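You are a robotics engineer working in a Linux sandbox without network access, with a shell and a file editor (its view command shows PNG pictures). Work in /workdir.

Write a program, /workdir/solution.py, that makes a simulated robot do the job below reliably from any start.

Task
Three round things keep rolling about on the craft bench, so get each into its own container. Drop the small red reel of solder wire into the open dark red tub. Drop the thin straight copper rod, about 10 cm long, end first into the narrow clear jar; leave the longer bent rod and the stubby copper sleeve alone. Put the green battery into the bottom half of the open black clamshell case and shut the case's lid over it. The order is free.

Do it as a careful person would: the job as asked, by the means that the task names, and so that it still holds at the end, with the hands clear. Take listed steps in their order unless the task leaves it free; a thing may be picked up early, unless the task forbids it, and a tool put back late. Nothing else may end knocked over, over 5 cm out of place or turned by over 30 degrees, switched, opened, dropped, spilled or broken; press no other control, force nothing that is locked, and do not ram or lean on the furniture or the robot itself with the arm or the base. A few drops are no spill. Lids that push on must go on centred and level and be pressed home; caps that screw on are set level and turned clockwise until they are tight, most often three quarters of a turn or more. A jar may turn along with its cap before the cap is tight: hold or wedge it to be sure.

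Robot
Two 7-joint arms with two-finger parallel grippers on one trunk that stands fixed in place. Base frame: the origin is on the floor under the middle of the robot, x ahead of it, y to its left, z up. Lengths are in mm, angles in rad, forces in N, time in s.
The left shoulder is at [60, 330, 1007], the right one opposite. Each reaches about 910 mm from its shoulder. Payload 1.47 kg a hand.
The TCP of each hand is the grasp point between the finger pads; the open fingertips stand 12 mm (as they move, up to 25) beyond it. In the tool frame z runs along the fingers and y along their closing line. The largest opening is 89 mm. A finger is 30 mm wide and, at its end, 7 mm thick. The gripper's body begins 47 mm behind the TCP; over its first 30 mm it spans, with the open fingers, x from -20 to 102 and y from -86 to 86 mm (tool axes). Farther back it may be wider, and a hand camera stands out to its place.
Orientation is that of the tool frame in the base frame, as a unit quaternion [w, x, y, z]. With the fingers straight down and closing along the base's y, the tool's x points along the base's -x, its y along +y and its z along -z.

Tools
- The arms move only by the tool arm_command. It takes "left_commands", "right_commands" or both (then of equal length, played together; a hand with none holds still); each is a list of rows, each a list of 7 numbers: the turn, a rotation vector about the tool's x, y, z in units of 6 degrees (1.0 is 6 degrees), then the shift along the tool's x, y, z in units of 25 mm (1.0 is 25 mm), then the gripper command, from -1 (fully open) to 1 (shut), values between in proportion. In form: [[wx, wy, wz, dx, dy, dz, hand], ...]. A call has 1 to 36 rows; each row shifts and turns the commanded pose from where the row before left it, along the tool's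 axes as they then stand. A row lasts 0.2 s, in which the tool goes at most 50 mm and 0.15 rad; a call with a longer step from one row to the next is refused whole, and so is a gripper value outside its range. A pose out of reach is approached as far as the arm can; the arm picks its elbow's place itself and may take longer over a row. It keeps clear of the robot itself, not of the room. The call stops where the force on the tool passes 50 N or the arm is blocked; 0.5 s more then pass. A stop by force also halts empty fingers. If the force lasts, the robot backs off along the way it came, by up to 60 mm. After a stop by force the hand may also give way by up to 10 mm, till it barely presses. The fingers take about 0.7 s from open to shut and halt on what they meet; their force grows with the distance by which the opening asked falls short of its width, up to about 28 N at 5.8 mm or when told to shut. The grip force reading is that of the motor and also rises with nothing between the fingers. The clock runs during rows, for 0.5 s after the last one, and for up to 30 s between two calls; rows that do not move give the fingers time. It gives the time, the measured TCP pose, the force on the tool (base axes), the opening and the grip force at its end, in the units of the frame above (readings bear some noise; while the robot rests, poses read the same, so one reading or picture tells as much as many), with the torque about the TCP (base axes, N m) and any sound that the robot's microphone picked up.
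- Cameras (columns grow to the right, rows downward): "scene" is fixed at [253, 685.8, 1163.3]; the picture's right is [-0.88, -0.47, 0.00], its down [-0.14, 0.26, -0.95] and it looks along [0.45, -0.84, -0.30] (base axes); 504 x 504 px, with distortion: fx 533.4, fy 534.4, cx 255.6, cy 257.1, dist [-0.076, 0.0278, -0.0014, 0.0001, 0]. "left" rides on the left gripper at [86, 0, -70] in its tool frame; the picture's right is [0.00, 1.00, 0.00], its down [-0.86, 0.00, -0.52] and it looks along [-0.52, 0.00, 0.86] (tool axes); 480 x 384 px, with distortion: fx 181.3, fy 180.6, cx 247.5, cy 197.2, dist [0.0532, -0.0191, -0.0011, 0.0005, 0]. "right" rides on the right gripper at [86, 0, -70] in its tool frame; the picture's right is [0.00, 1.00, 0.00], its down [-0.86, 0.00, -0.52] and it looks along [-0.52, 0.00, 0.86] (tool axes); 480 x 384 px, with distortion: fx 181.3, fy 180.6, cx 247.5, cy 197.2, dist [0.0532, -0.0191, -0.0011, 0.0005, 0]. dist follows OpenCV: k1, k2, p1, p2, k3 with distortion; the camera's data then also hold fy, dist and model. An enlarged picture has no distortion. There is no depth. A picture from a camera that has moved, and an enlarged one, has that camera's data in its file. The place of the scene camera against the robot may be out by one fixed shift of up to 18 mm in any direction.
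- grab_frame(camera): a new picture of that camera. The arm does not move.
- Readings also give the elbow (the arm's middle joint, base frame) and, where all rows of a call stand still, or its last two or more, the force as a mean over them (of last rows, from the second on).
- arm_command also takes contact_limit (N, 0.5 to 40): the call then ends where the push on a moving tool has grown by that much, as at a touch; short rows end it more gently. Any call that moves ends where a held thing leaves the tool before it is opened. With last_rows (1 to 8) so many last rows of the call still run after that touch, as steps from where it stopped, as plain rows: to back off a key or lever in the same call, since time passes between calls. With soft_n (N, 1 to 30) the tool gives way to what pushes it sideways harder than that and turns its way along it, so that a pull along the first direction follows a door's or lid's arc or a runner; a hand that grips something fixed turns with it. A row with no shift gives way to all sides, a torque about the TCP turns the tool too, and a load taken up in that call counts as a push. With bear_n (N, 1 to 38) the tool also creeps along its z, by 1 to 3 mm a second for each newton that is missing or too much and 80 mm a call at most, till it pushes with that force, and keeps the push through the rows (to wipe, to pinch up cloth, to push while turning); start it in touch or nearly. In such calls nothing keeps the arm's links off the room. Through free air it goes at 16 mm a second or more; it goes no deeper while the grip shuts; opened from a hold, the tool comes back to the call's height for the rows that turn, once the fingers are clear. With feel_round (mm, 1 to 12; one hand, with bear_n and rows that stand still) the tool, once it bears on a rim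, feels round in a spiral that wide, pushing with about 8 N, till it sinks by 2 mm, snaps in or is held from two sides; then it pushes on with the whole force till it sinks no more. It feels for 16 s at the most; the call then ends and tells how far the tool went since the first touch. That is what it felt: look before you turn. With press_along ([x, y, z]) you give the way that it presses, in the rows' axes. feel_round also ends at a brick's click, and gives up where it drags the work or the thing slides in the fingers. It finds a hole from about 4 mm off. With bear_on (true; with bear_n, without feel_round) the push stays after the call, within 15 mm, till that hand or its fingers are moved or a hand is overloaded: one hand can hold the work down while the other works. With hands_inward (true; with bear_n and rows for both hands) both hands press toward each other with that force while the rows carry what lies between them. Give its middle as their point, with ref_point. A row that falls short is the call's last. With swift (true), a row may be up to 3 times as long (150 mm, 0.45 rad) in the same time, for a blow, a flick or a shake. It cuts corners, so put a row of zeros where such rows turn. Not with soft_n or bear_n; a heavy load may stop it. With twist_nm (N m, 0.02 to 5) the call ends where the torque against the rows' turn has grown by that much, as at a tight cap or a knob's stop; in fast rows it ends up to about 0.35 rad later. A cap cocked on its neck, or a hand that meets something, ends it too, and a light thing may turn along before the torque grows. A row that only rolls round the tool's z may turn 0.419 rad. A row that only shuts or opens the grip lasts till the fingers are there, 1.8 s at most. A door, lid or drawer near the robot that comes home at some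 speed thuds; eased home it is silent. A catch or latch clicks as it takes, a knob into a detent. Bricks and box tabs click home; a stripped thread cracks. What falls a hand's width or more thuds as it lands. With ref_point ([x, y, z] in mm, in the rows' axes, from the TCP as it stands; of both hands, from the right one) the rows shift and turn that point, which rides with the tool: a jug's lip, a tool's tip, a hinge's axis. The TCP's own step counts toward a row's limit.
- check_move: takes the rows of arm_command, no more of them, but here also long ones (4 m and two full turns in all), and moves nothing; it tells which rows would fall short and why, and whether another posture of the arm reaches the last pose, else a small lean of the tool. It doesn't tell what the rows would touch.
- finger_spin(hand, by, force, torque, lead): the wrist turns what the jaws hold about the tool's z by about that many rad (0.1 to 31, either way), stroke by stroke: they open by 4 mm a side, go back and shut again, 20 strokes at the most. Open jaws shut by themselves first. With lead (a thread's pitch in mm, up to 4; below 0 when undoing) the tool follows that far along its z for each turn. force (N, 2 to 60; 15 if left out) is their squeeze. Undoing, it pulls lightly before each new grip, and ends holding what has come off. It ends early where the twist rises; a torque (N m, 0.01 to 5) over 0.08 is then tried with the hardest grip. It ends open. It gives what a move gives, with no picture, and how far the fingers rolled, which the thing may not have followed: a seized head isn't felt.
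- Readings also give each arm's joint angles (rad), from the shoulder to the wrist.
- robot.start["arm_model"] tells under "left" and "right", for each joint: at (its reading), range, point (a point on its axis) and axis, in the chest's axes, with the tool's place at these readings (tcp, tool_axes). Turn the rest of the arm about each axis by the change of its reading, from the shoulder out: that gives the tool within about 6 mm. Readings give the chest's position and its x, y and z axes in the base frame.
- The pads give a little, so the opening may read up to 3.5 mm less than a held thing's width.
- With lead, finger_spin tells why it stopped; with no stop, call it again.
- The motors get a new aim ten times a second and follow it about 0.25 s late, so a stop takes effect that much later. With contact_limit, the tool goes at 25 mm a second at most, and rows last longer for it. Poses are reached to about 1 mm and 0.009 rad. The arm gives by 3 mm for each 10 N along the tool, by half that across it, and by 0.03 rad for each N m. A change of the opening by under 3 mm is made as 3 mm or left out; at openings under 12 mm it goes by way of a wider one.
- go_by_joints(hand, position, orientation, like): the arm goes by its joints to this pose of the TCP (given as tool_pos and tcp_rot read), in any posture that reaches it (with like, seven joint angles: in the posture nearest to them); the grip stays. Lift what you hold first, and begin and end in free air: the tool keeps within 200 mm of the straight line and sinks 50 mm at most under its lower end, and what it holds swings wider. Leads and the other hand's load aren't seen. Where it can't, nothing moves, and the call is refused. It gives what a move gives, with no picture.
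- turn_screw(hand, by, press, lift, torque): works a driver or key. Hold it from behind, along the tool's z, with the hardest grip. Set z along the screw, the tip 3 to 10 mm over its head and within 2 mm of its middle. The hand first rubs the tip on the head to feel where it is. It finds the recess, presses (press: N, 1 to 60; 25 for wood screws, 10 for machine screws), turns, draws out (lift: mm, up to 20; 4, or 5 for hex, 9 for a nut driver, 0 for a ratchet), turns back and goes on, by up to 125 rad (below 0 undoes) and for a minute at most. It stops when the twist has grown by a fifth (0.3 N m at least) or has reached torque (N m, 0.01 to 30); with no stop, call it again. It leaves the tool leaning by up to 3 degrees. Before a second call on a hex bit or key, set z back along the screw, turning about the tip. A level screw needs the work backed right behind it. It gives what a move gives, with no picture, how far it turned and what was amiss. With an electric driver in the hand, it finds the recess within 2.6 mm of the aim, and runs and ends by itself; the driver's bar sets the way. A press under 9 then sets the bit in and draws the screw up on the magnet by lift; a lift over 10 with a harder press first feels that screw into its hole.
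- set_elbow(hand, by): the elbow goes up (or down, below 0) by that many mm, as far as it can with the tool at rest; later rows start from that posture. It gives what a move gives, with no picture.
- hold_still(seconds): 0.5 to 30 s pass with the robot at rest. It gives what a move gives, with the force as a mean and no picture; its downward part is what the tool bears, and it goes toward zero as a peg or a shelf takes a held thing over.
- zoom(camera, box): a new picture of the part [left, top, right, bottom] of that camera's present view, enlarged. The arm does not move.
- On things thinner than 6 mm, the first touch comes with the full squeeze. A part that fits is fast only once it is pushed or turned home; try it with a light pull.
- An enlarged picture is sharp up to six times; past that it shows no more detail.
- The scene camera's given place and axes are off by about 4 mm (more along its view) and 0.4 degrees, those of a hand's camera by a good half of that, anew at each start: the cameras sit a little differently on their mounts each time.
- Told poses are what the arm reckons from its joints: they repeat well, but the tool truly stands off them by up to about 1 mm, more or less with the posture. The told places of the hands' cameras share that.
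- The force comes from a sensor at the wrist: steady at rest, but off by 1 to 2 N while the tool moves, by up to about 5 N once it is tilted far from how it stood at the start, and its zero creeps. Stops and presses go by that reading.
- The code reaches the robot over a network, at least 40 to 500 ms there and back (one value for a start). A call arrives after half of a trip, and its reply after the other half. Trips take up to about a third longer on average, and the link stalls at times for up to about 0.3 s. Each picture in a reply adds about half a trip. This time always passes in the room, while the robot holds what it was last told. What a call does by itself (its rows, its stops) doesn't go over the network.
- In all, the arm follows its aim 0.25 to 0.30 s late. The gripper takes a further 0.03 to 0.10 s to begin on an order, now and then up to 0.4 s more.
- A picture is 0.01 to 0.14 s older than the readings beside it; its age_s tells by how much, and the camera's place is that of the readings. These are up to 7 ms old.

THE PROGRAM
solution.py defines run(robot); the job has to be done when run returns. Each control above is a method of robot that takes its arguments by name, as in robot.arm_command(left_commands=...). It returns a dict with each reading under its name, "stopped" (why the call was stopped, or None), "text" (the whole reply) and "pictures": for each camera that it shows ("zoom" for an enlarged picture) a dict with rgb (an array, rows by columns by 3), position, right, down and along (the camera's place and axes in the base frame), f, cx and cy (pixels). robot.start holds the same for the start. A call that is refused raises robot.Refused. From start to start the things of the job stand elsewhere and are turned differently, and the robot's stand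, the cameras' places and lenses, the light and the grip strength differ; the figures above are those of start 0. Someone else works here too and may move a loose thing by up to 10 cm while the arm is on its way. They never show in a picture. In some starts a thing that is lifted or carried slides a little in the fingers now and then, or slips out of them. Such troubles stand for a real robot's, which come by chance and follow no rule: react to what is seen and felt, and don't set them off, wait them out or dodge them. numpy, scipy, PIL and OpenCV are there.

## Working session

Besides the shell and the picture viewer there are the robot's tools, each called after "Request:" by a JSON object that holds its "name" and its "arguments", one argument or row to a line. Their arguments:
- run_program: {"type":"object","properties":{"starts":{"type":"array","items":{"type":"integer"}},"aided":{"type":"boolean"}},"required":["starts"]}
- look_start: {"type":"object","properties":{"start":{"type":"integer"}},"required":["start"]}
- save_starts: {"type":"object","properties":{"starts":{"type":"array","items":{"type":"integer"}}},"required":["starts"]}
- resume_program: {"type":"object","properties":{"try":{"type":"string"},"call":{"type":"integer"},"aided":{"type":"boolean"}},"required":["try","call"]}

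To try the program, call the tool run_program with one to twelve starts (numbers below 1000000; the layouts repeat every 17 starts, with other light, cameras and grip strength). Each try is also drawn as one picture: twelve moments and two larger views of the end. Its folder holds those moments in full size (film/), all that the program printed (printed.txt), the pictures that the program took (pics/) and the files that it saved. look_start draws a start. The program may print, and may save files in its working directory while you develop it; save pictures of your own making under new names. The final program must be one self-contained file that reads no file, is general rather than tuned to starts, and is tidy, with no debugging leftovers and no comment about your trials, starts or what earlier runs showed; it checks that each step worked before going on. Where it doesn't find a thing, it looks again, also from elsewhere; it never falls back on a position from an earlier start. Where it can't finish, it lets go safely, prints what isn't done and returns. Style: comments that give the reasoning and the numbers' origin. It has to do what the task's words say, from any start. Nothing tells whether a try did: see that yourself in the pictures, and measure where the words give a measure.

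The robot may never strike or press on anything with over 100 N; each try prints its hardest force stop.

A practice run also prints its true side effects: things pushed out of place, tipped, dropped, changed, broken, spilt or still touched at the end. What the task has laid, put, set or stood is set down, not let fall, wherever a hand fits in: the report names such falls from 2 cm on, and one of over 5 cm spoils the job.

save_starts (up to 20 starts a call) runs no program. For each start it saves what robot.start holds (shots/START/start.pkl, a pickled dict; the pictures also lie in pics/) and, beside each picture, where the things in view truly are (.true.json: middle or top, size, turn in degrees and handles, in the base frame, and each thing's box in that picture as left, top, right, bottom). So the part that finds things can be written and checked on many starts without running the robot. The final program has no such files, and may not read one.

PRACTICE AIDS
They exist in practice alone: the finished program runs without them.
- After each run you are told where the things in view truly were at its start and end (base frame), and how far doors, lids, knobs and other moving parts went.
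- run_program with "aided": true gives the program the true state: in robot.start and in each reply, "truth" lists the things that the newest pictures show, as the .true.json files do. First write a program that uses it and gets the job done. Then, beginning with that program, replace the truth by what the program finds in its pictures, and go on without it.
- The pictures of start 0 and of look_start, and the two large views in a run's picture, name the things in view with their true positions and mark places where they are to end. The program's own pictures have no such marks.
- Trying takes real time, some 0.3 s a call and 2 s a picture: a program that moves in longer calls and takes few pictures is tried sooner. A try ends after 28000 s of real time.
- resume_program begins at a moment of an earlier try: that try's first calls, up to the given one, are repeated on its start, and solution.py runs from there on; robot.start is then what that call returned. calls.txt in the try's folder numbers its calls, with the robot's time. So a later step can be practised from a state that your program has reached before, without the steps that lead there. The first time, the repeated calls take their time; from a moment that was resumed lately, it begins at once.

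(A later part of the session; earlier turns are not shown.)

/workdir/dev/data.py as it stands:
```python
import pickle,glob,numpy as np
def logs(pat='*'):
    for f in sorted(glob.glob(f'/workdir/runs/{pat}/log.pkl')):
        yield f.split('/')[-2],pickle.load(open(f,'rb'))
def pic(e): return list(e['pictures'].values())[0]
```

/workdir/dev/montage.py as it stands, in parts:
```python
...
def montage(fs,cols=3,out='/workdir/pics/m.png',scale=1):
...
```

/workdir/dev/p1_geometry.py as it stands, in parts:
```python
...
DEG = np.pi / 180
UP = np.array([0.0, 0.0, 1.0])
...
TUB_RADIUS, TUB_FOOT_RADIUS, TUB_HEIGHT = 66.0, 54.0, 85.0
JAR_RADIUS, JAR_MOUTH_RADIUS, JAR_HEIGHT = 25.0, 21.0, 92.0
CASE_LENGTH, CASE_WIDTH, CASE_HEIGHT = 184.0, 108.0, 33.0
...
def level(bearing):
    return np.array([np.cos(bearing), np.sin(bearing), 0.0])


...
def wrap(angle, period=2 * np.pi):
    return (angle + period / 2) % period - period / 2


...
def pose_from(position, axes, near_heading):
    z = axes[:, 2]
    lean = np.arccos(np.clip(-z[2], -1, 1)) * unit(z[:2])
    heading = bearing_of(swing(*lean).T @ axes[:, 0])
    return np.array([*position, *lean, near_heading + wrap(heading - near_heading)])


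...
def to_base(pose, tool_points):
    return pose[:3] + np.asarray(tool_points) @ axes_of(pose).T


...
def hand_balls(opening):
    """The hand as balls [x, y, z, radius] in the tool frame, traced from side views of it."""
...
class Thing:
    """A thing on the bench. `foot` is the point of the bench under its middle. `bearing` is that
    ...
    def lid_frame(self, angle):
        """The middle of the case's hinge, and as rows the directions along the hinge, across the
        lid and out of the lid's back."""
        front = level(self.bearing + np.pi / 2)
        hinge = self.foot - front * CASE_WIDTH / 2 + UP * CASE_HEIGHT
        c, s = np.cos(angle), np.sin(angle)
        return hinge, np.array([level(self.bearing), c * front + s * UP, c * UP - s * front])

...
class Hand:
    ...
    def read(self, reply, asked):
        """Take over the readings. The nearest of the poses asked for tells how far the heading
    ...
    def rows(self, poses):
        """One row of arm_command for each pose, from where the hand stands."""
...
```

View /workdir/pics/m.png

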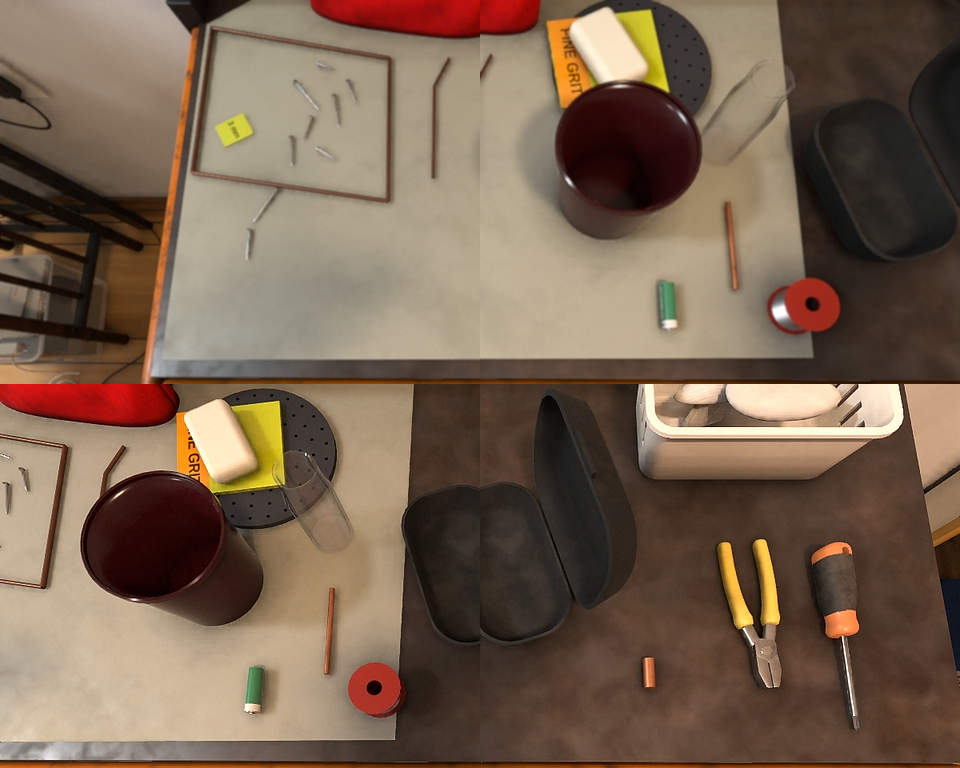

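```bash
cd /workdir; cat > dev/t2.py <<'E'
import sys; sys.path.insert(0,'dev')
from data import *; from montage import montage
import cv2
def proj(p,P):
    A=np.array([p['right'],p['down'],p['along']]); v=(np.array(P,float)-p['position'])@A.T
    return np.array([p['cx'],p['cy']])+p['f']*v[...,:2]/v[...,2:]
def col(p,P,r=1):
    u=proj(p,P).round().astype(int)
    if not(r<u[0]<480-r and r<u[1]<384-r): return None
    return p['rgb'][u[1]-r:u[1]+r+1,u[0]-r:u[0]+r+1].reshape(-1,3).mean(0).round().astype(int)
for name,log in logs('*'):
    for e in log[1:5]:
        if e['tag'][1]=='left' and e['kw']['box'][0]<100: continue
        if e['tag'][1]=='right' and e['kw']['box'][0]>100: continue
        p=pic(e);T=log[4]['truth']
        c=lambda n:np.array(T[n]['centre'],float)
        pts=dict(reel=c('solder wire reel')+[17,0,14],batt=c('rechargeable battery')+[5,0,0],rod=c('short copper rod'),tub=c('dark red tub')+[-58,0,10],case=c('black clamshell case')+[0,20,-12],mat=c('rechargeable battery')+[0,50,-7],bench=c('black clamshell case')+[-130,20,-16])
        print(name[4:].ljust(8),e['tag'][1][0],' '.join(f"{k}:{','.join(map(str,v))}".ljust(16) for k,P in pts.items() if (v:=col(p,P)) is not None))
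E
python3 dev/t2.py; python3 - <<'E'
import sys; sys.path.insert(0,'/workdir/dev')
from data import *; from montage import montage
ims=[]
for name,log in logs('*'):
    ims.append(pic(log[2])['rgb']); ims.append(pic(log[3])['rgb'])
montage(ims,6,scale=0.5)
print({k:(v if k!='rgb' else v.dtype) for k,v in pic(log[2]).items()})
E
```

```text
start1   l reel:126,36,24   batt:65,124,84   rod:142,89,60    tub:66,52,42     case:36,33,26    mat:163,154,129  bench:40,33,26  
start1   r reel:134,40,29   batt:69,120,77   rod:146,90,61    tub:72,57,46     case:39,33,27    mat:171,160,137  bench:44,36,29  
start16  l reel:190,48,30   batt:65,111,71   rod:134,78,49    case:33,27,21    bench:57,42,33  
start16  r reel:208,61,48   batt:68,109,66   rod:149,85,54    tub:82,66,55     case:38,33,26    mat:167,156,139  bench:65,53,45  
start1   l reel:126,35,24   batt:64,123,83   rod:146,94,64    tub:66,52,42     case:37,33,27    mat:163,154,130  bench:40,34,27  
start1   r reel:134,39,28   batt:68,119,76   rod:143,97,67    tub:72,57,45     case:38,34,27    mat:172,161,137  bench:44,37,30  
start12  l reel:207,56,36   batt:74,131,92   rod:114,74,49    tub:70,53,42     case:39,34,27    mat:174,160,133  bench:46,36,28  
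start12  r reel:200,58,42   batt:55,91,53    rod:106,74,49    tub:69,53,42     case:39,34,28    mat:172,162,138  bench:51,42,35  
start13  l reel:191,52,34   batt:64,115,79   rod:112,72,49    case:36,32,26    bench:60,47,37  
start13  r reel:222,67,51   batt:72,127,76   rod:169,104,66   tub:76,63,53     case:45,42,34    mat:172,164,141  bench:70,58,50  
start14  l reel:216,56,37   batt:77,132,85   rod:150,91,59    tub:60,41,33     case:39,33,26    mat:183,169,141  bench:61,47,37  
start14  r reel:234,69,54   batt:72,113,70   rod:146,82,51    tub:81,64,53     case:43,37,30    mat:200,186,164  bench:71,57,49  
start2   l reel:169,44,28   batt:64,120,82   rod:138,89,61    tub:65,52,41     case:30,26,20    mat:160,152,125  bench:35,28,22  
start2   r reel:171,51,39   batt:61,108,65   rod:139,81,49    tub:122,114,94   case:32,28,23    mat:168,162,140  bench:39,33,28  
start3   l reel:164,44,28   batt:57,103,75   rod:88,62,45     tub:59,45,35     case:28,24,20    mat:153,141,116  bench:30,23,18  
start3   r reel:168,45,32   batt:56,92,54    rod:109,61,36    tub:77,60,48     case:32,27,22    mat:160,144,120  bench:37,27,23  
start4   l reel:161,41,27   batt:59,93,59    rod:117,99,78    tub:62,48,39     case:27,23,19    mat:154,140,119  bench:37,27,22  
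start4   r reel:149,46,38   batt:47,85,55    rod:102,60,39    tub:60,53,46     case:21,19,16    mat:144,145,134  bench:36,32,30  
start5   l reel:181,49,33   batt:71,126,83   rod:138,100,70   tub:72,57,47     case:33,28,24    mat:173,162,137  bench:38,30,24  
start5   r reel:199,61,48   batt:69,119,73   rod:163,101,67   tub:75,59,50     case:34,30,24    mat:191,182,159  bench:48,40,35  
start7   l reel:162,43,30   batt:92,149,111  rod:144,98,71    tub:77,58,48     case:45,42,39    mat:191,175,147  bench:47,36,29  
start7   r reel:174,51,39   batt:108,149,108 rod:178,153,122  tub:96,75,61     case:40,32,25    mat:206,183,154  bench:54,41,33  
start9   l reel:199,54,35   batt:78,121,76   rod:155,142,113  tub:60,42,32     case:42,38,33    mat:180,168,141  bench:56,43,34  
start9   r reel:218,64,46   batt:78,129,79   rod:152,89,53    tub:77,58,47     case:45,39,32    mat:199,185,157  bench:65,52,43  
{'position': array([ 520.3,  199.8, 1113.8]), 'right': array([-2.9e-03, -1.0e+00, -3.0e-04]), 'down': array([-0.9882,  0.003 , -0.1531]), 'along': array([ 1.531e-01, -1.000e-04, -9.882e-01]), 'f': 370.3, 'cx': 36.7, 'cy': 333.0, 'age_s': 0.042, 'rgb': dtype('uint8')}
```

View /workdir/pics/m.png

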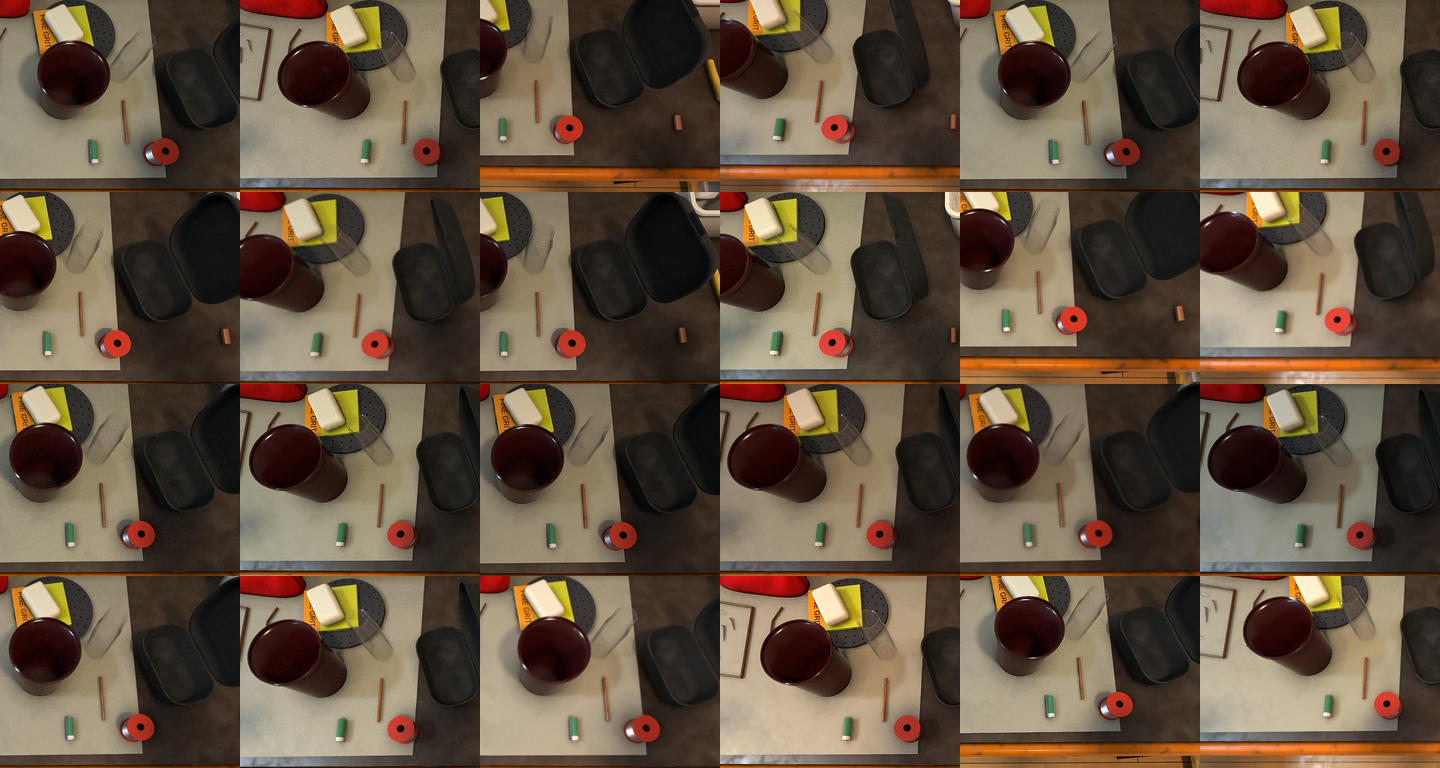

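```bash
cd /workdir; python3 - <<'E'
import sys; sys.path.insert(0,'/workdir/dev')
from data import *; from montage import montage
for name,log in logs('009_start7'):
    montage([pic(log[i])['rgb'] for i in (11,12,13,16,18,19,20,24,26,27,28,29,30,37,38,40,41,42,43,5)],5,scale=0.6)
E
```

```text
(no output)
```

View /workdir/pics/m.png

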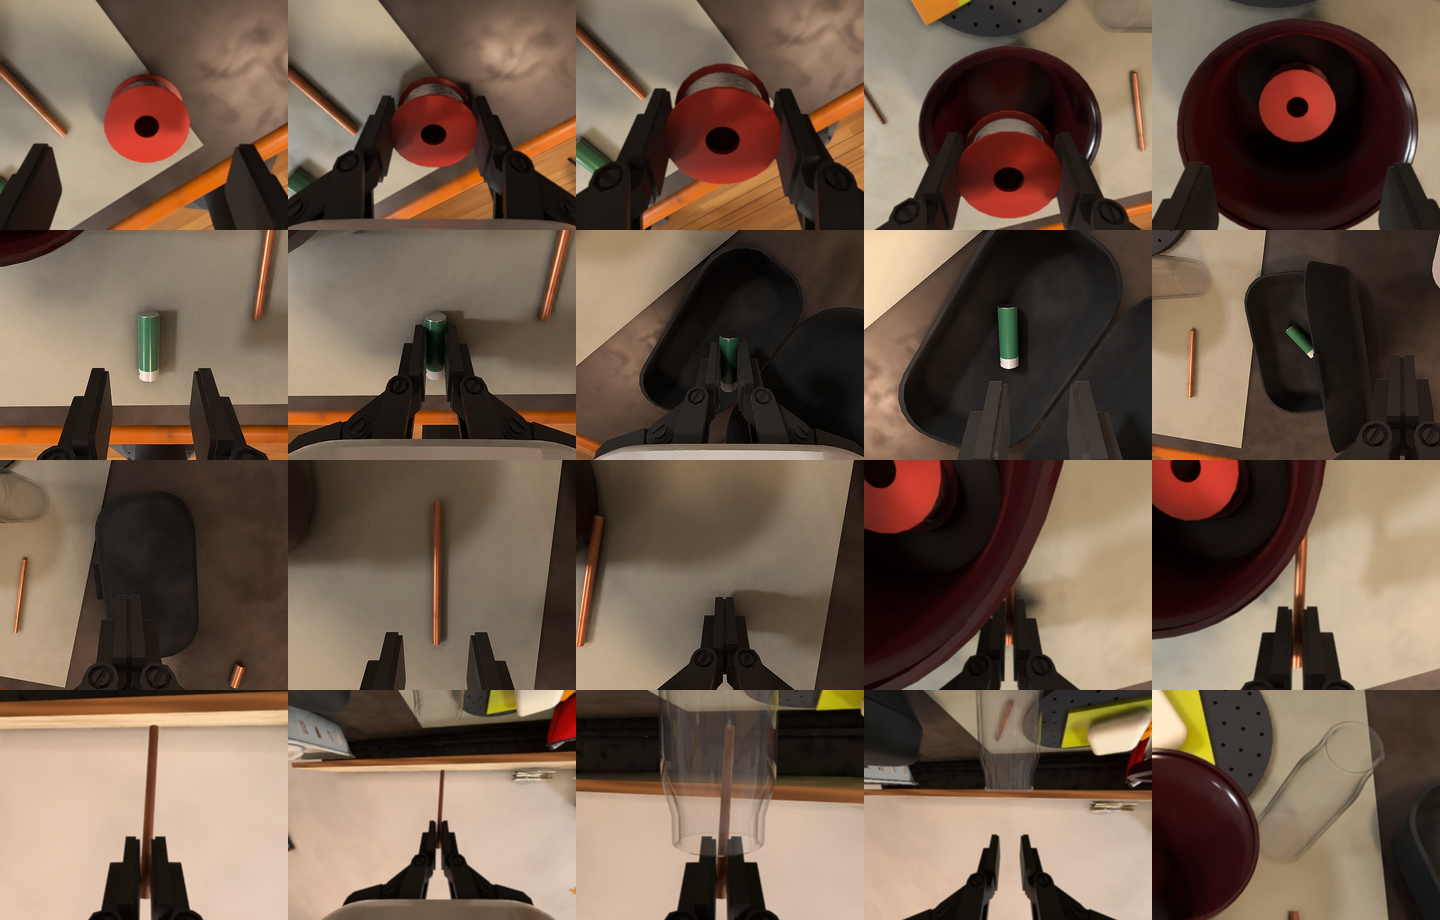

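```bash
cd /workdir; cat > dev/t3.py <<'E'
import sys; sys.path.insert(0,'dev')
from data import *; from montage import montage
import cv2
exec(open('dev/p1_geometry.py').read())
def proj(p,P):
    A=np.array([p['right'],p['down'],p['along']]); v=(np.array(P,float)-p['position'])@A.T
    return np.array([p['cx'],p['cy']])+p['f']*v[...,:2]/v[...,2:]
def draw(im,p,P,c=(0,255,255)):
    for u in proj(p,P): cv2.circle(im,tuple(int(x) for x in (u*16).round()),12,c,-1,cv2.LINE_AA,4)
def rr(L,W,r,n=6):
    pts=[]
    for k,(sx,sy) in enumerate(((1,1),(-1,1),(-1,-1),(1,-1))):
        for a in np.linspace(0,np.pi/2,n)+k*np.pi/2: pts.append([sx*(L/2-r)+r*np.cos(a),sy*(W/2-r)+r*np.sin(a)])
    return np.array(pts)
ims=[]
for name,log in logs('009_start7'):
    T=log[4]['truth']
    for i in (5,6,7,8,9,10):
        e=log[i];p=pic(e);im=(255*(p['rgb']/255.)**(0.55 if i in(7,8) else 1)).astype(np.uint8)
        a=np.linspace(0,2*np.pi,25)
        ring=lambda c,r,z:np.stack([c[0]+r*np.cos(a),c[1]+r*np.sin(a),z+0*a],1)
        c=T['clear parts jar']['centre']
        if i in(5,6):
          for r,z in((25,725),(25,795),(21,817)): draw(im,p,ring(c,r,z))
        c=T['dark red tub']['centre']
        if i in (9,10):
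          for r,z in((54,725),(66,810)): draw(im,p,ring(c,r,z))
        c=T['black clamshell case']['centre']; th=Thing('case',np.array([c[0],c[1],723.]),18*DEG)
        if i in(7,8):
            q=rr(184,108,38); P=th.foot+q@np.array([level(th.bearing),level(th.bearing+np.pi/2)])
            draw(im,p,P+UP*33); draw(im,p,P,(255,0,0))
            h,ax=th.lid_frame(95*DEG); draw(im,p,h+(q+[0,54])@ax[:2],(255,255,0)); draw(im,p,h+(q+[0,54])@ax[:2]+34*ax[2],(255,0,255))
        ims.append(im)
montage(ims,3)
E
python3 dev/t3.py
```

```text
(no output)
```

View /workdir/pics/m.png

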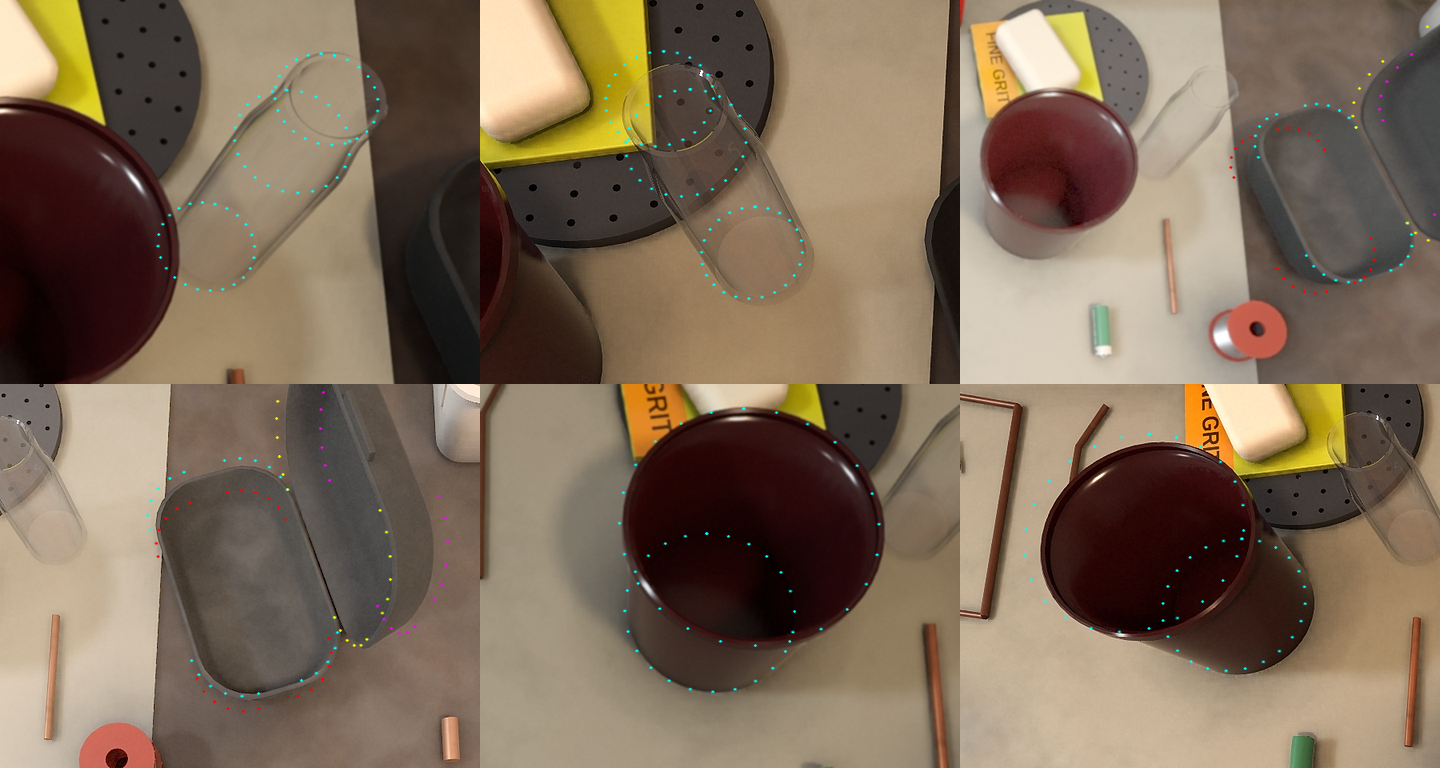

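```bash
cd /workdir; cat > dev/p2_sight.py <<'E'


# ---------------------------------------------------------------------------------------------
# Seeing. A thing is found by moving a model of it about until its outline lies on edges and its
# body on its colour, in all the given pictures at once.
# ---------------------------------------------------------------------------------------------

def ramp(value, low, high):
    return np.clip((value - low) / (high - low), 0, 1)


def colour_match(name, rgb):
    """From 0 to 1, how well each pixel has the thing's colour. Ratios keep this independent of
    the light; the 40 added to the sums keeps the grain of dark pixels from counting as colour."""
    r, g, b = np.moveaxis(rgb, -1, 0)
    redness = (r - g) / (r + g + 40)  # mat 0.04, bench 0.08, copper 0.19, reel 0.45
    if name == "reel":
        return ramp(redness, 0.25, 0.38) * ramp(r, 60, 90) * ramp(b / (g + 10), 0.25, 0.45)
    if name == "tub":
        return ramp(redness, 0.08, 0.2) * ramp(r, 130, 90)
    if name == "rod":
        return ramp(redness, 0.07, 0.16) * ramp(redness, 0.4, 0.3) * ramp(r, 45, 75)
    if name == "battery":
        return ramp((g - np.maximum(r, b)) / (r + g + 40), 0.01, 0.07)
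    return ramp(r, 80, 55) * ramp(redness, 0.12, 0.07)  # black


def edge_directions(rgb, scale):
    """For each pixel (cos, sin) of twice the direction across its edge, near 0 where there is
    none. In the logarithm, black on dark brown and glass on grey stand out like any other edge."""
    blur = max(1.1, 0.5 * scale)
    smooth = cv2.GaussianBlur(np.log(rgb + 12), None, blur)
    across, down = np.gradient(smooth, axis=(1, 0))
    xx, yy, xy = ((a * b).sum(axis=-1) for a, b in ((across, across), (down, down), (across, down)))
    return np.dstack([xx - yy, 2 * xy]) / (xx + yy + (0.03 / blur) ** 2)[..., None]


class View:
    """An enlarged, and therefore undistorted, picture of what lies round `target`."""

    def __init__(self, picture, target, hands):
        self.rgb = picture["rgb"].astype(np.float32)
        self.eye = np.array(picture["position"], float)
        self.axes = np.array([picture["right"], picture["down"], picture["along"]], float)
        self.focal, self.centre = picture["f"], np.array([picture["cx"], picture["cy"]])
        self.scale = self.focal / max((target - self.eye) @ self.axes[2], 60)  # pixels per mm
        self.edges = edge_directions(self.rgb, self.scale)
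        self.clear = np.ones(self.rgb.shape[:2], np.float32)  # 0 where a hand is in the way
        for hand in hands:
            balls = hand_balls(hand.width)
            for middle, radius in zip(to_base(hand.pose, balls[:, :3]), balls[:, 3]):
                depth = (middle - self.eye) @ self.axes[2]
                if depth > 1.5 * radius:
                    cv2.circle(self.clear, self.pixels(middle).astype(int),
                               int(self.focal * radius / depth), 0, -1)

    def pixels(self, points):
        local = (points - self.eye) @ self.axes.T
        return np.clip(self.centre + self.focal * local[..., :2] / np.maximum(local[..., 2:], 1), -1e4, 1e4)

    def layers(self, name, blur, covers):
        """Colour match, edge directions and visibility, blurred by `blur` mm."""
        clear = self.clear.copy()
        for cover in covers:
            cv2.fillConvexPoly(clear, cv2.convexHull(self.pixels(cover).astype(np.int32)), 0)
        colour = cv2.GaussianBlur(colour_match(name, self.rgb), None, 0.6 * blur * self.scale)
        edges = cv2.GaussianBlur(self.edges, None, blur * self.scale)
        return (np.dstack([colour, edges, np.ones_like(clear)]) * clear[..., None]).astype(np.float32)


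def sample(image, pixels):
    """The image at a table of pixels; 0 outside of it."""
    return cv2.remap(image, pixels.astype(np.float32), None, cv2.INTER_LINEAR)


def bench_height(views, highest):
    """The height at which the two hands' pictures, laid flat, agree best."""
    details = []
    for view in views:
        grey = np.log(view.rgb.mean(axis=-1) + 12)
        detail = cv2.GaussianBlur(grey, None, 2.0) - cv2.GaussianBlur(grey, None, 6.0)
        details.append(np.tanh(detail / 0.03) * view.clear)
    between_eyes = (views[0].eye + views[-1].eye) / 2
    ahead, aside = np.meshgrid(np.arange(-50, 450, 2.5), np.arange(-250, 250, 2.5))
    heights, agreement = np.arange(highest - 400, highest, 1.0), []
    for height in heights:
        points = np.dstack([between_eyes[0] + ahead, between_eyes[1] + aside, np.full_like(ahead, height)])
        flat = [sample(detail, view.pixels(points)) for detail, view in zip(details, views)]
        half = len(views) // 2
        agreement.append((sum(flat[:half]) * sum(flat[half:])).mean())
    return heights[np.argmax(ndimage.gaussian_filter1d(agreement, 2))], agreement


def ring(along, radius, start=-180, end=180, count=24):
    """Points (along the axis, across it, toward the eye) of a circle; 0 degrees is nearest."""
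    angles = np.linspace(start, end, count + 1) * DEG
    return np.stack([np.full_like(angles, along), radius * np.sin(angles), radius * np.cos(angles)], axis=-1)


def line(start, end, count=8):
    return np.linspace(start, end, count + 1)


def case_outline(inset=0.0):
    """The case's rim, a rectangle with corners of 40 mm radius, as (along, to the front)."""
    half = np.array([CASE_LENGTH, CASE_WIDTH]) / 2 - CASE_CORNER - CASE_LIP
    corners = [half * signs + (CASE_CORNER - inset) * level(angle * DEG)[:2]
               for k, signs in enumerate(((1, 1), (-1, 1), (-1, -1), (1, -1)))
               for angle in np.linspace(90 * k, 90 * k + 90, 7)]
    return np.vstack([line(a, b, int(np.linalg.norm(b - a) / 12) + 1)[:-1]
                      for a, b in zip(corners, corners[1:] + corners[:1])] + corners[:1])

CASE_CORNER, CASE_LIP = 40.0, 2.0


@dataclass
class Model:
    """What to expect round a thing's middle: curves on edges, points that have its colour, and
    groups of points that have not. The case's coordinates are (along, to the front, up)."""
    name: str
    curves: list
    inside: np.ndarray
    outside: list
    edge_share: float

    def score(self, views, layers, middles, axes):
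        """From 0 (nothing there) to about 1, for each of the given places and directions."""
        starts = np.vstack([curve[:-1] for curve in self.curves])
        ends = np.vstack([curve[1:] for curve in self.curves])
        parts = [(starts + ends) / 2, self.inside, *self.outside]
        probes, count = np.vstack([*parts, ends]), len(ends)
        evidence, seen = 0.0, 0.0
        for view, layer in zip(views, layers):
            across = np.cross(UP if self.name == "case" else view.eye - middles, axes)
            across /= np.linalg.norm(across, axis=-1, keepdims=True) + 1e-9
            frames = np.stack([axes, across, np.cross(axes, across)], axis=1)
            pixels = view.pixels(middles[:, None] + probes @ frames)
            values = sample(layer, pixels[:, :-count])
            run, rise = np.moveaxis(pixels[:, -count:] - pixels[:, :count], -1, 0)
            values[:, :count, 0] = ((values[:, :count, 1] * (rise ** 2 - run ** 2) - values[:, :count, 2] * 2 * run * rise)
                                    / (run ** 2 + rise ** 2 + 1e-9))
            evidence, seen = evidence + values[..., 0], seen + values[..., 3]
        splits = np.cumsum([len(part) for part in parts])[:-1]
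        edge, inside, *outside = (part.mean(axis=1) for part in np.split(evidence / np.maximum(seen, 1), splits, axis=1))
        return self.edge_share * edge + (1 - self.edge_share) * (inside - np.max(outside, axis=0))


def model_of(thing):
    name = thing.name
    if name == "case":
        rim, floor = (np.pad(case_outline(inset), ((0, 0), (0, 1))) for inset in (0, 15))
        hinge, axes = Thing(name, -UP * CASE_HEIGHT).lid_frame(thing.lid)
        lid = hinge + (rim + [0, CASE_WIDTH / 2, 0]) @ axes
        inside = np.vstack([floor, hinge + (floor + [0, CASE_WIDTH / 2, 10]) @ axes])[::3]
        return Model(name, [rim, lid], inside, [np.array([[0, 0, 1e4]])], 0.75)
    radius, length = thing.size
    half = length / 2
    if name == "jar":
        # The wall runs straight for three quarters of the height and then draws in to the neck.
        sides = [line((-half + 2, side * (radius - 0.5), 0), (0.5 * half, side * (radius - 0.5), 0), 14) for side in (-1, 1)]
        curves = [ring(half, JAR_MOUTH_RADIUS), ring(-half, radius - 1, -90, 90, 10), *sides]
        return Model(name, curves, np.zeros((1, 3)), [np.zeros((1, 3))], 1.0)
    if name == "tub":
        curves = [ring(half, radius, count=36), ring(-half, TUB_FOOT_RADIUS, -60, 60, 12)]
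        return Model(name, curves, ring(half, radius - 9), [ring(half, radius + 9, 90, 270)], 0.5)
    if name == "reel":
        # Seen from any side, the flange that faces the eye is red, and so is the other's edge.
        return Model(name, [ring(half, radius)], np.vstack([ring(half, radius - 4), ring(half, radius - 12)]),
                     [ring(half, radius + 6, 90, 270)], 0.3)
    sides = [line((-half, side * radius, 0), (half, side * radius, 0), 12) for side in (-1, 1)]
    beside = [side + np.sign(side[0, 1]) * np.array([0, 5, 0]) for side in sides]
    beyond = [line((end * (half + 4), 0, 0), (end * (half + 10), 0, 0), 3) for end in (-1, 1)]
    # The battery's green leaves out the white 10 mm at one end.
    inside = line((1 - half + (9 if name == "battery" else 0), 0, 0), (half - 1, 0, 0), 24)
    return Model(name, sides, inside, beside + beyond, 0.3)


def grid(*ranges):
    return np.stack(np.meshgrid(*ranges, indexing="ij"), axis=-1).reshape(-1, len(ranges))


def best_fit(model, views, covers, placing, guesses, steps):
    """(score, parameters) of the best fit. `placing` turns rows of parameters into middles and
    axes. The guesses, `steps` apart, are tried on blurred pictures, and the best few of them
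    are then refined on sharper ones."""
    def scores(layers, trials):
        return np.concatenate([model.score(views, layers, *placing(trials[k:k + 4000]))
                               for k in range(0, len(trials), 4000)])

    steps = np.array(steps, float)
    blurred, sharp = ([view.layers(model.name, blur, covers) for view in views] for blur in (2.5, 1.2))
    ranked = guesses[np.argsort(-scores(blurred, guesses))]
    fits = []
    while len(ranked) and len(fits) < 6:
        best = ranked[0]
        ranked = ranked[(np.abs(ranked - best) > 2.5 * steps).any(axis=1)]
        for layers, share in ((blurred, 0.5), (sharp, 0.3), (sharp, 0.1)):
            trials = best + grid(*[np.arange(-2, 3) * step * share if step else [0.0] for step in steps])
            results = scores(layers, trials)
            best = trials[np.argmax(results)]
        fits.append((results.max(), best))
    return sorted(fits, key=lambda fit: -fit[0])


def locate(thing, views, reach, covers=(), turn=np.pi):
    """Scores and places of a thing like this one that stands within `reach` of it."""
    model = model_of(thing)
    height = thing.middle[2]
    upright = thing.name != "case" and not thing.lying

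    def placing(rows):
        axes = np.stack([np.cos(rows[:, 2]), np.sin(rows[:, 2]), 0 * rows[:, 2]], axis=-1)
        return np.column_stack([rows[:, :2], np.full(len(rows), height)]), UP + 0 * axes if upright else axes

    step = {"rod": 3.0, "case": 6.0}.get(thing.name, 4.0)
    twist = 0.0 if upright else {"rod": 5, "case": 6}.get(thing.name, 12) * DEG
    offsets = np.arange(-reach, reach + 1, step)
    places = grid(offsets, offsets, [0.0]) + [*thing.foot[:2], height]
    # Only places that are in view, and that have the colour of a small thing, are worth trying.
    layer = 0 if thing.name in ("rod", "battery") else 3
    worth = sum(sample(view.layers(thing.name, 2.0, covers)[..., layer].copy(), view.pixels(places.reshape(len(offsets), -1, 3)))
                for view in views)
    places = places[(worth.ravel() > 0.4) | (np.linalg.norm(places[:, :2] - thing.foot[:2], axis=1) < 10)]
    bearings = [0.0] if upright else thing.bearing + np.arange(-turn, turn, twist)
    guesses = np.array([(x, y, bearing) for x, y, _ in places for bearing in bearings])
    return best_fit(model, views, covers, placing, guesses, (step, step, twist))
E
cat > dev/ev.py <<'E'
import sys,time; sys.path.insert(0,'/workdir/dev')
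from data import *; from montage import montage
exec(open('/workdir/dev/p1_geometry.py').read()+open('/workdir/dev/p2_sight.py').read())
np.set_printoptions(suppress=True,linewidth=200,precision=2)
NAMES={'reel':'solder wire reel','tub':'dark red tub','battery':'rechargeable battery','rod':'short copper rod','jar':'clear parts jar','case':'shell case'}
class H:
    def __init__(s,st,n):
        w,x,y,z=st[n+'_tcp_rot']; s.pose=pose_from(np.array(st[n+'_tool_pos']),Rotation.from_quat([x,y,z,w]).as_matrix(),0); s.width=st[n+'_gripper_width']; s.name=n
def hands(e): return [H(e['state'],n) for n in('left','right')]
def truth(e,name):
    t=e['truth'][NAMES[name]]; c=t.get('centre',t.get('top'))
    return Thing(name,np.array([c[0],c[1],723. if name=='case' else 725.]),wrap(t['yaw']*DEG+np.pi),name in('rod','battery'))
def view(e,target): return View(pic(e),np.array(target,float),hands(e))
E
cat > dev/t4.py <<'E'
exec(open('/workdir/dev/ev.py').read())
for name,log in logs('*'):
    views=[view(e,[700,0,725]) for e in log[1:5]]
    t=time.time(); z,ag=bench_height(views,950); ag=np.array(ag); far=np.abs(np.arange(550,950)-z)>15
    print(name,z,round(ag.max(),3),round(ag[far].max(),3),round(time.time()-t,1))
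E
python3 dev/t4.py
```

```text
008_start1 724.0 0.204 0.099 2.5
008_start16 724.0 0.184 0.109 2.4
009_start1 723.0 0.205 0.096 2.6
009_start12 733.0 0.167 0.082 2.6
009_start13 727.0 0.14 0.049 3.0
009_start14 725.0 0.201 0.159 3.5
009_start2 727.0 0.138 0.059 3.3
009_start3 731.0 0.15 0.052 3.6
009_start4 720.0 0.161 0.071 3.3
009_start5 721.0 0.143 0.055 3.5
009_start7 724.0 0.164 0.081 3.5
009_start9 719.0 0.16 0.094 3.2
```

```bash
cd /workdir; cat > dev/t5.py <<'E'
exec(open('/workdir/dev/ev.py').read())
names=sys.argv[1].split(',')
for name,log in logs(sys.argv[2] if len(sys.argv)>2 else '*'):
    if name=='008_start1': continue
    views=[view(e,[700,0,725]) for e in log[1:5]]
    for n in names:
        T=truth(log[4],n); t=time.time()
        fits=locate(Thing(n,np.array([700,0,725.]),0,T.lying),views,500,turn=np.pi/2 if n=='rod' else np.pi)
        s,p=fits[0]; other=[(round(s2,2),*p2[:2].round().astype(int).tolist(),round(wrap(p2[2])/DEG)) for s2,p2 in fits if np.linalg.norm(p2[:2]-p[:2])>15 or abs(wrap(p2[2]-p[2]))>0.5][:1]
        print(name[4:].ljust(8),n,round(s,2),p[:2]-T.foot[:2],round(wrap(p[2]-T.bearing)/DEG,1) if T.lying or n=='case' else '',other,round(time.time()-t,1))
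E
python3 dev/t5.py reel,battery,rod,tub,jar,case '009_start1*' | sort -k2,2 -s | sed 's/np.float..//g'
```

```text
start1   battery 0.9 [1.2 0. ] 1.2 [((0.85), 620, 40, -179)] 0.3
start1   case 0.77 [-2.4 -1.4] 0.0 [((0.56), 743, -184, -163)] 61.4
start1   jar 0.51 [0. 0.]  [((0.43), 555, -89, 0)] 1.5
start1   reel 0.95 [-1.4 -1. ]  [((0.46), 963, 359, 0)] 1.4
start1   rod 0.94 [-0.3 -0.6] -0.0 [((0.71), 529, 50, -86)] 4.4
start1   tub 0.86 [-1.6 -0.4]  [] 1.7
start12  battery 0.88 [2. 0.] 3.6 [((0.86), 621, 141, -178)] 0.3
start13  battery 0.9 [ 1.2 -0.4] 1.2 [((0.86), 620, 190, -179)] 0.3
start14  battery 0.89 [3.2 2. ] -0.0 [((0.85), 672, 142, -176)] 0.2
start12  case 0.81 [-2.4  0.6] -0.6 [((0.64), 743, -87, -161)] 62.2
start13  case 0.8 [-2.4 -2. ] 0.0 [((0.55), 744, -37, -161)] 61.7
start14  case 0.76 [-3.2  1.8] 0.0 [((0.6), 793, -84, -163)] 67.7
start12  jar 0.46 [-3.2 -0.8]  [((0.43), 554, 7, 0)] 1.6
start13  jar 0.52 [ 0.  -2.4]  [((0.44), 555, 48, 0)] 1.4
start14  jar 0.55 [-318.8  -38.8]  [((0.52), 530, 9, 0)] 1.4
start12  reel 0.91 [-0.6 -1. ]  [((0.46), 950, 326, 0)] 1.6
start13  reel 0.96 [-1.  -1.8]  [((0.45), 964, 500, 0)] 1.5
start14  reel 0.97 [-0.2  1.8]  [] 1.4
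start12  rod 0.81 [ 0.  -0.1] -0.0 [((0.77), 531, 498, 86)] 5.1
start13  rod 0.96 [ 0.  -1.8] 0.5 [((0.64), 530, 12, 85)] 4.1
start14  rod 0.97 [1.3 1.1] -0.0 [((0.69), 918, 400, 5)] 20.0
start12  tub 0.86 [ 0.8 -0.4]  [] 1.7
start13  tub 0.87 [-2.4 -0.8]  [] 1.6
start14  tub 0.91 [-1.6  1.2]  [] 1.9
```

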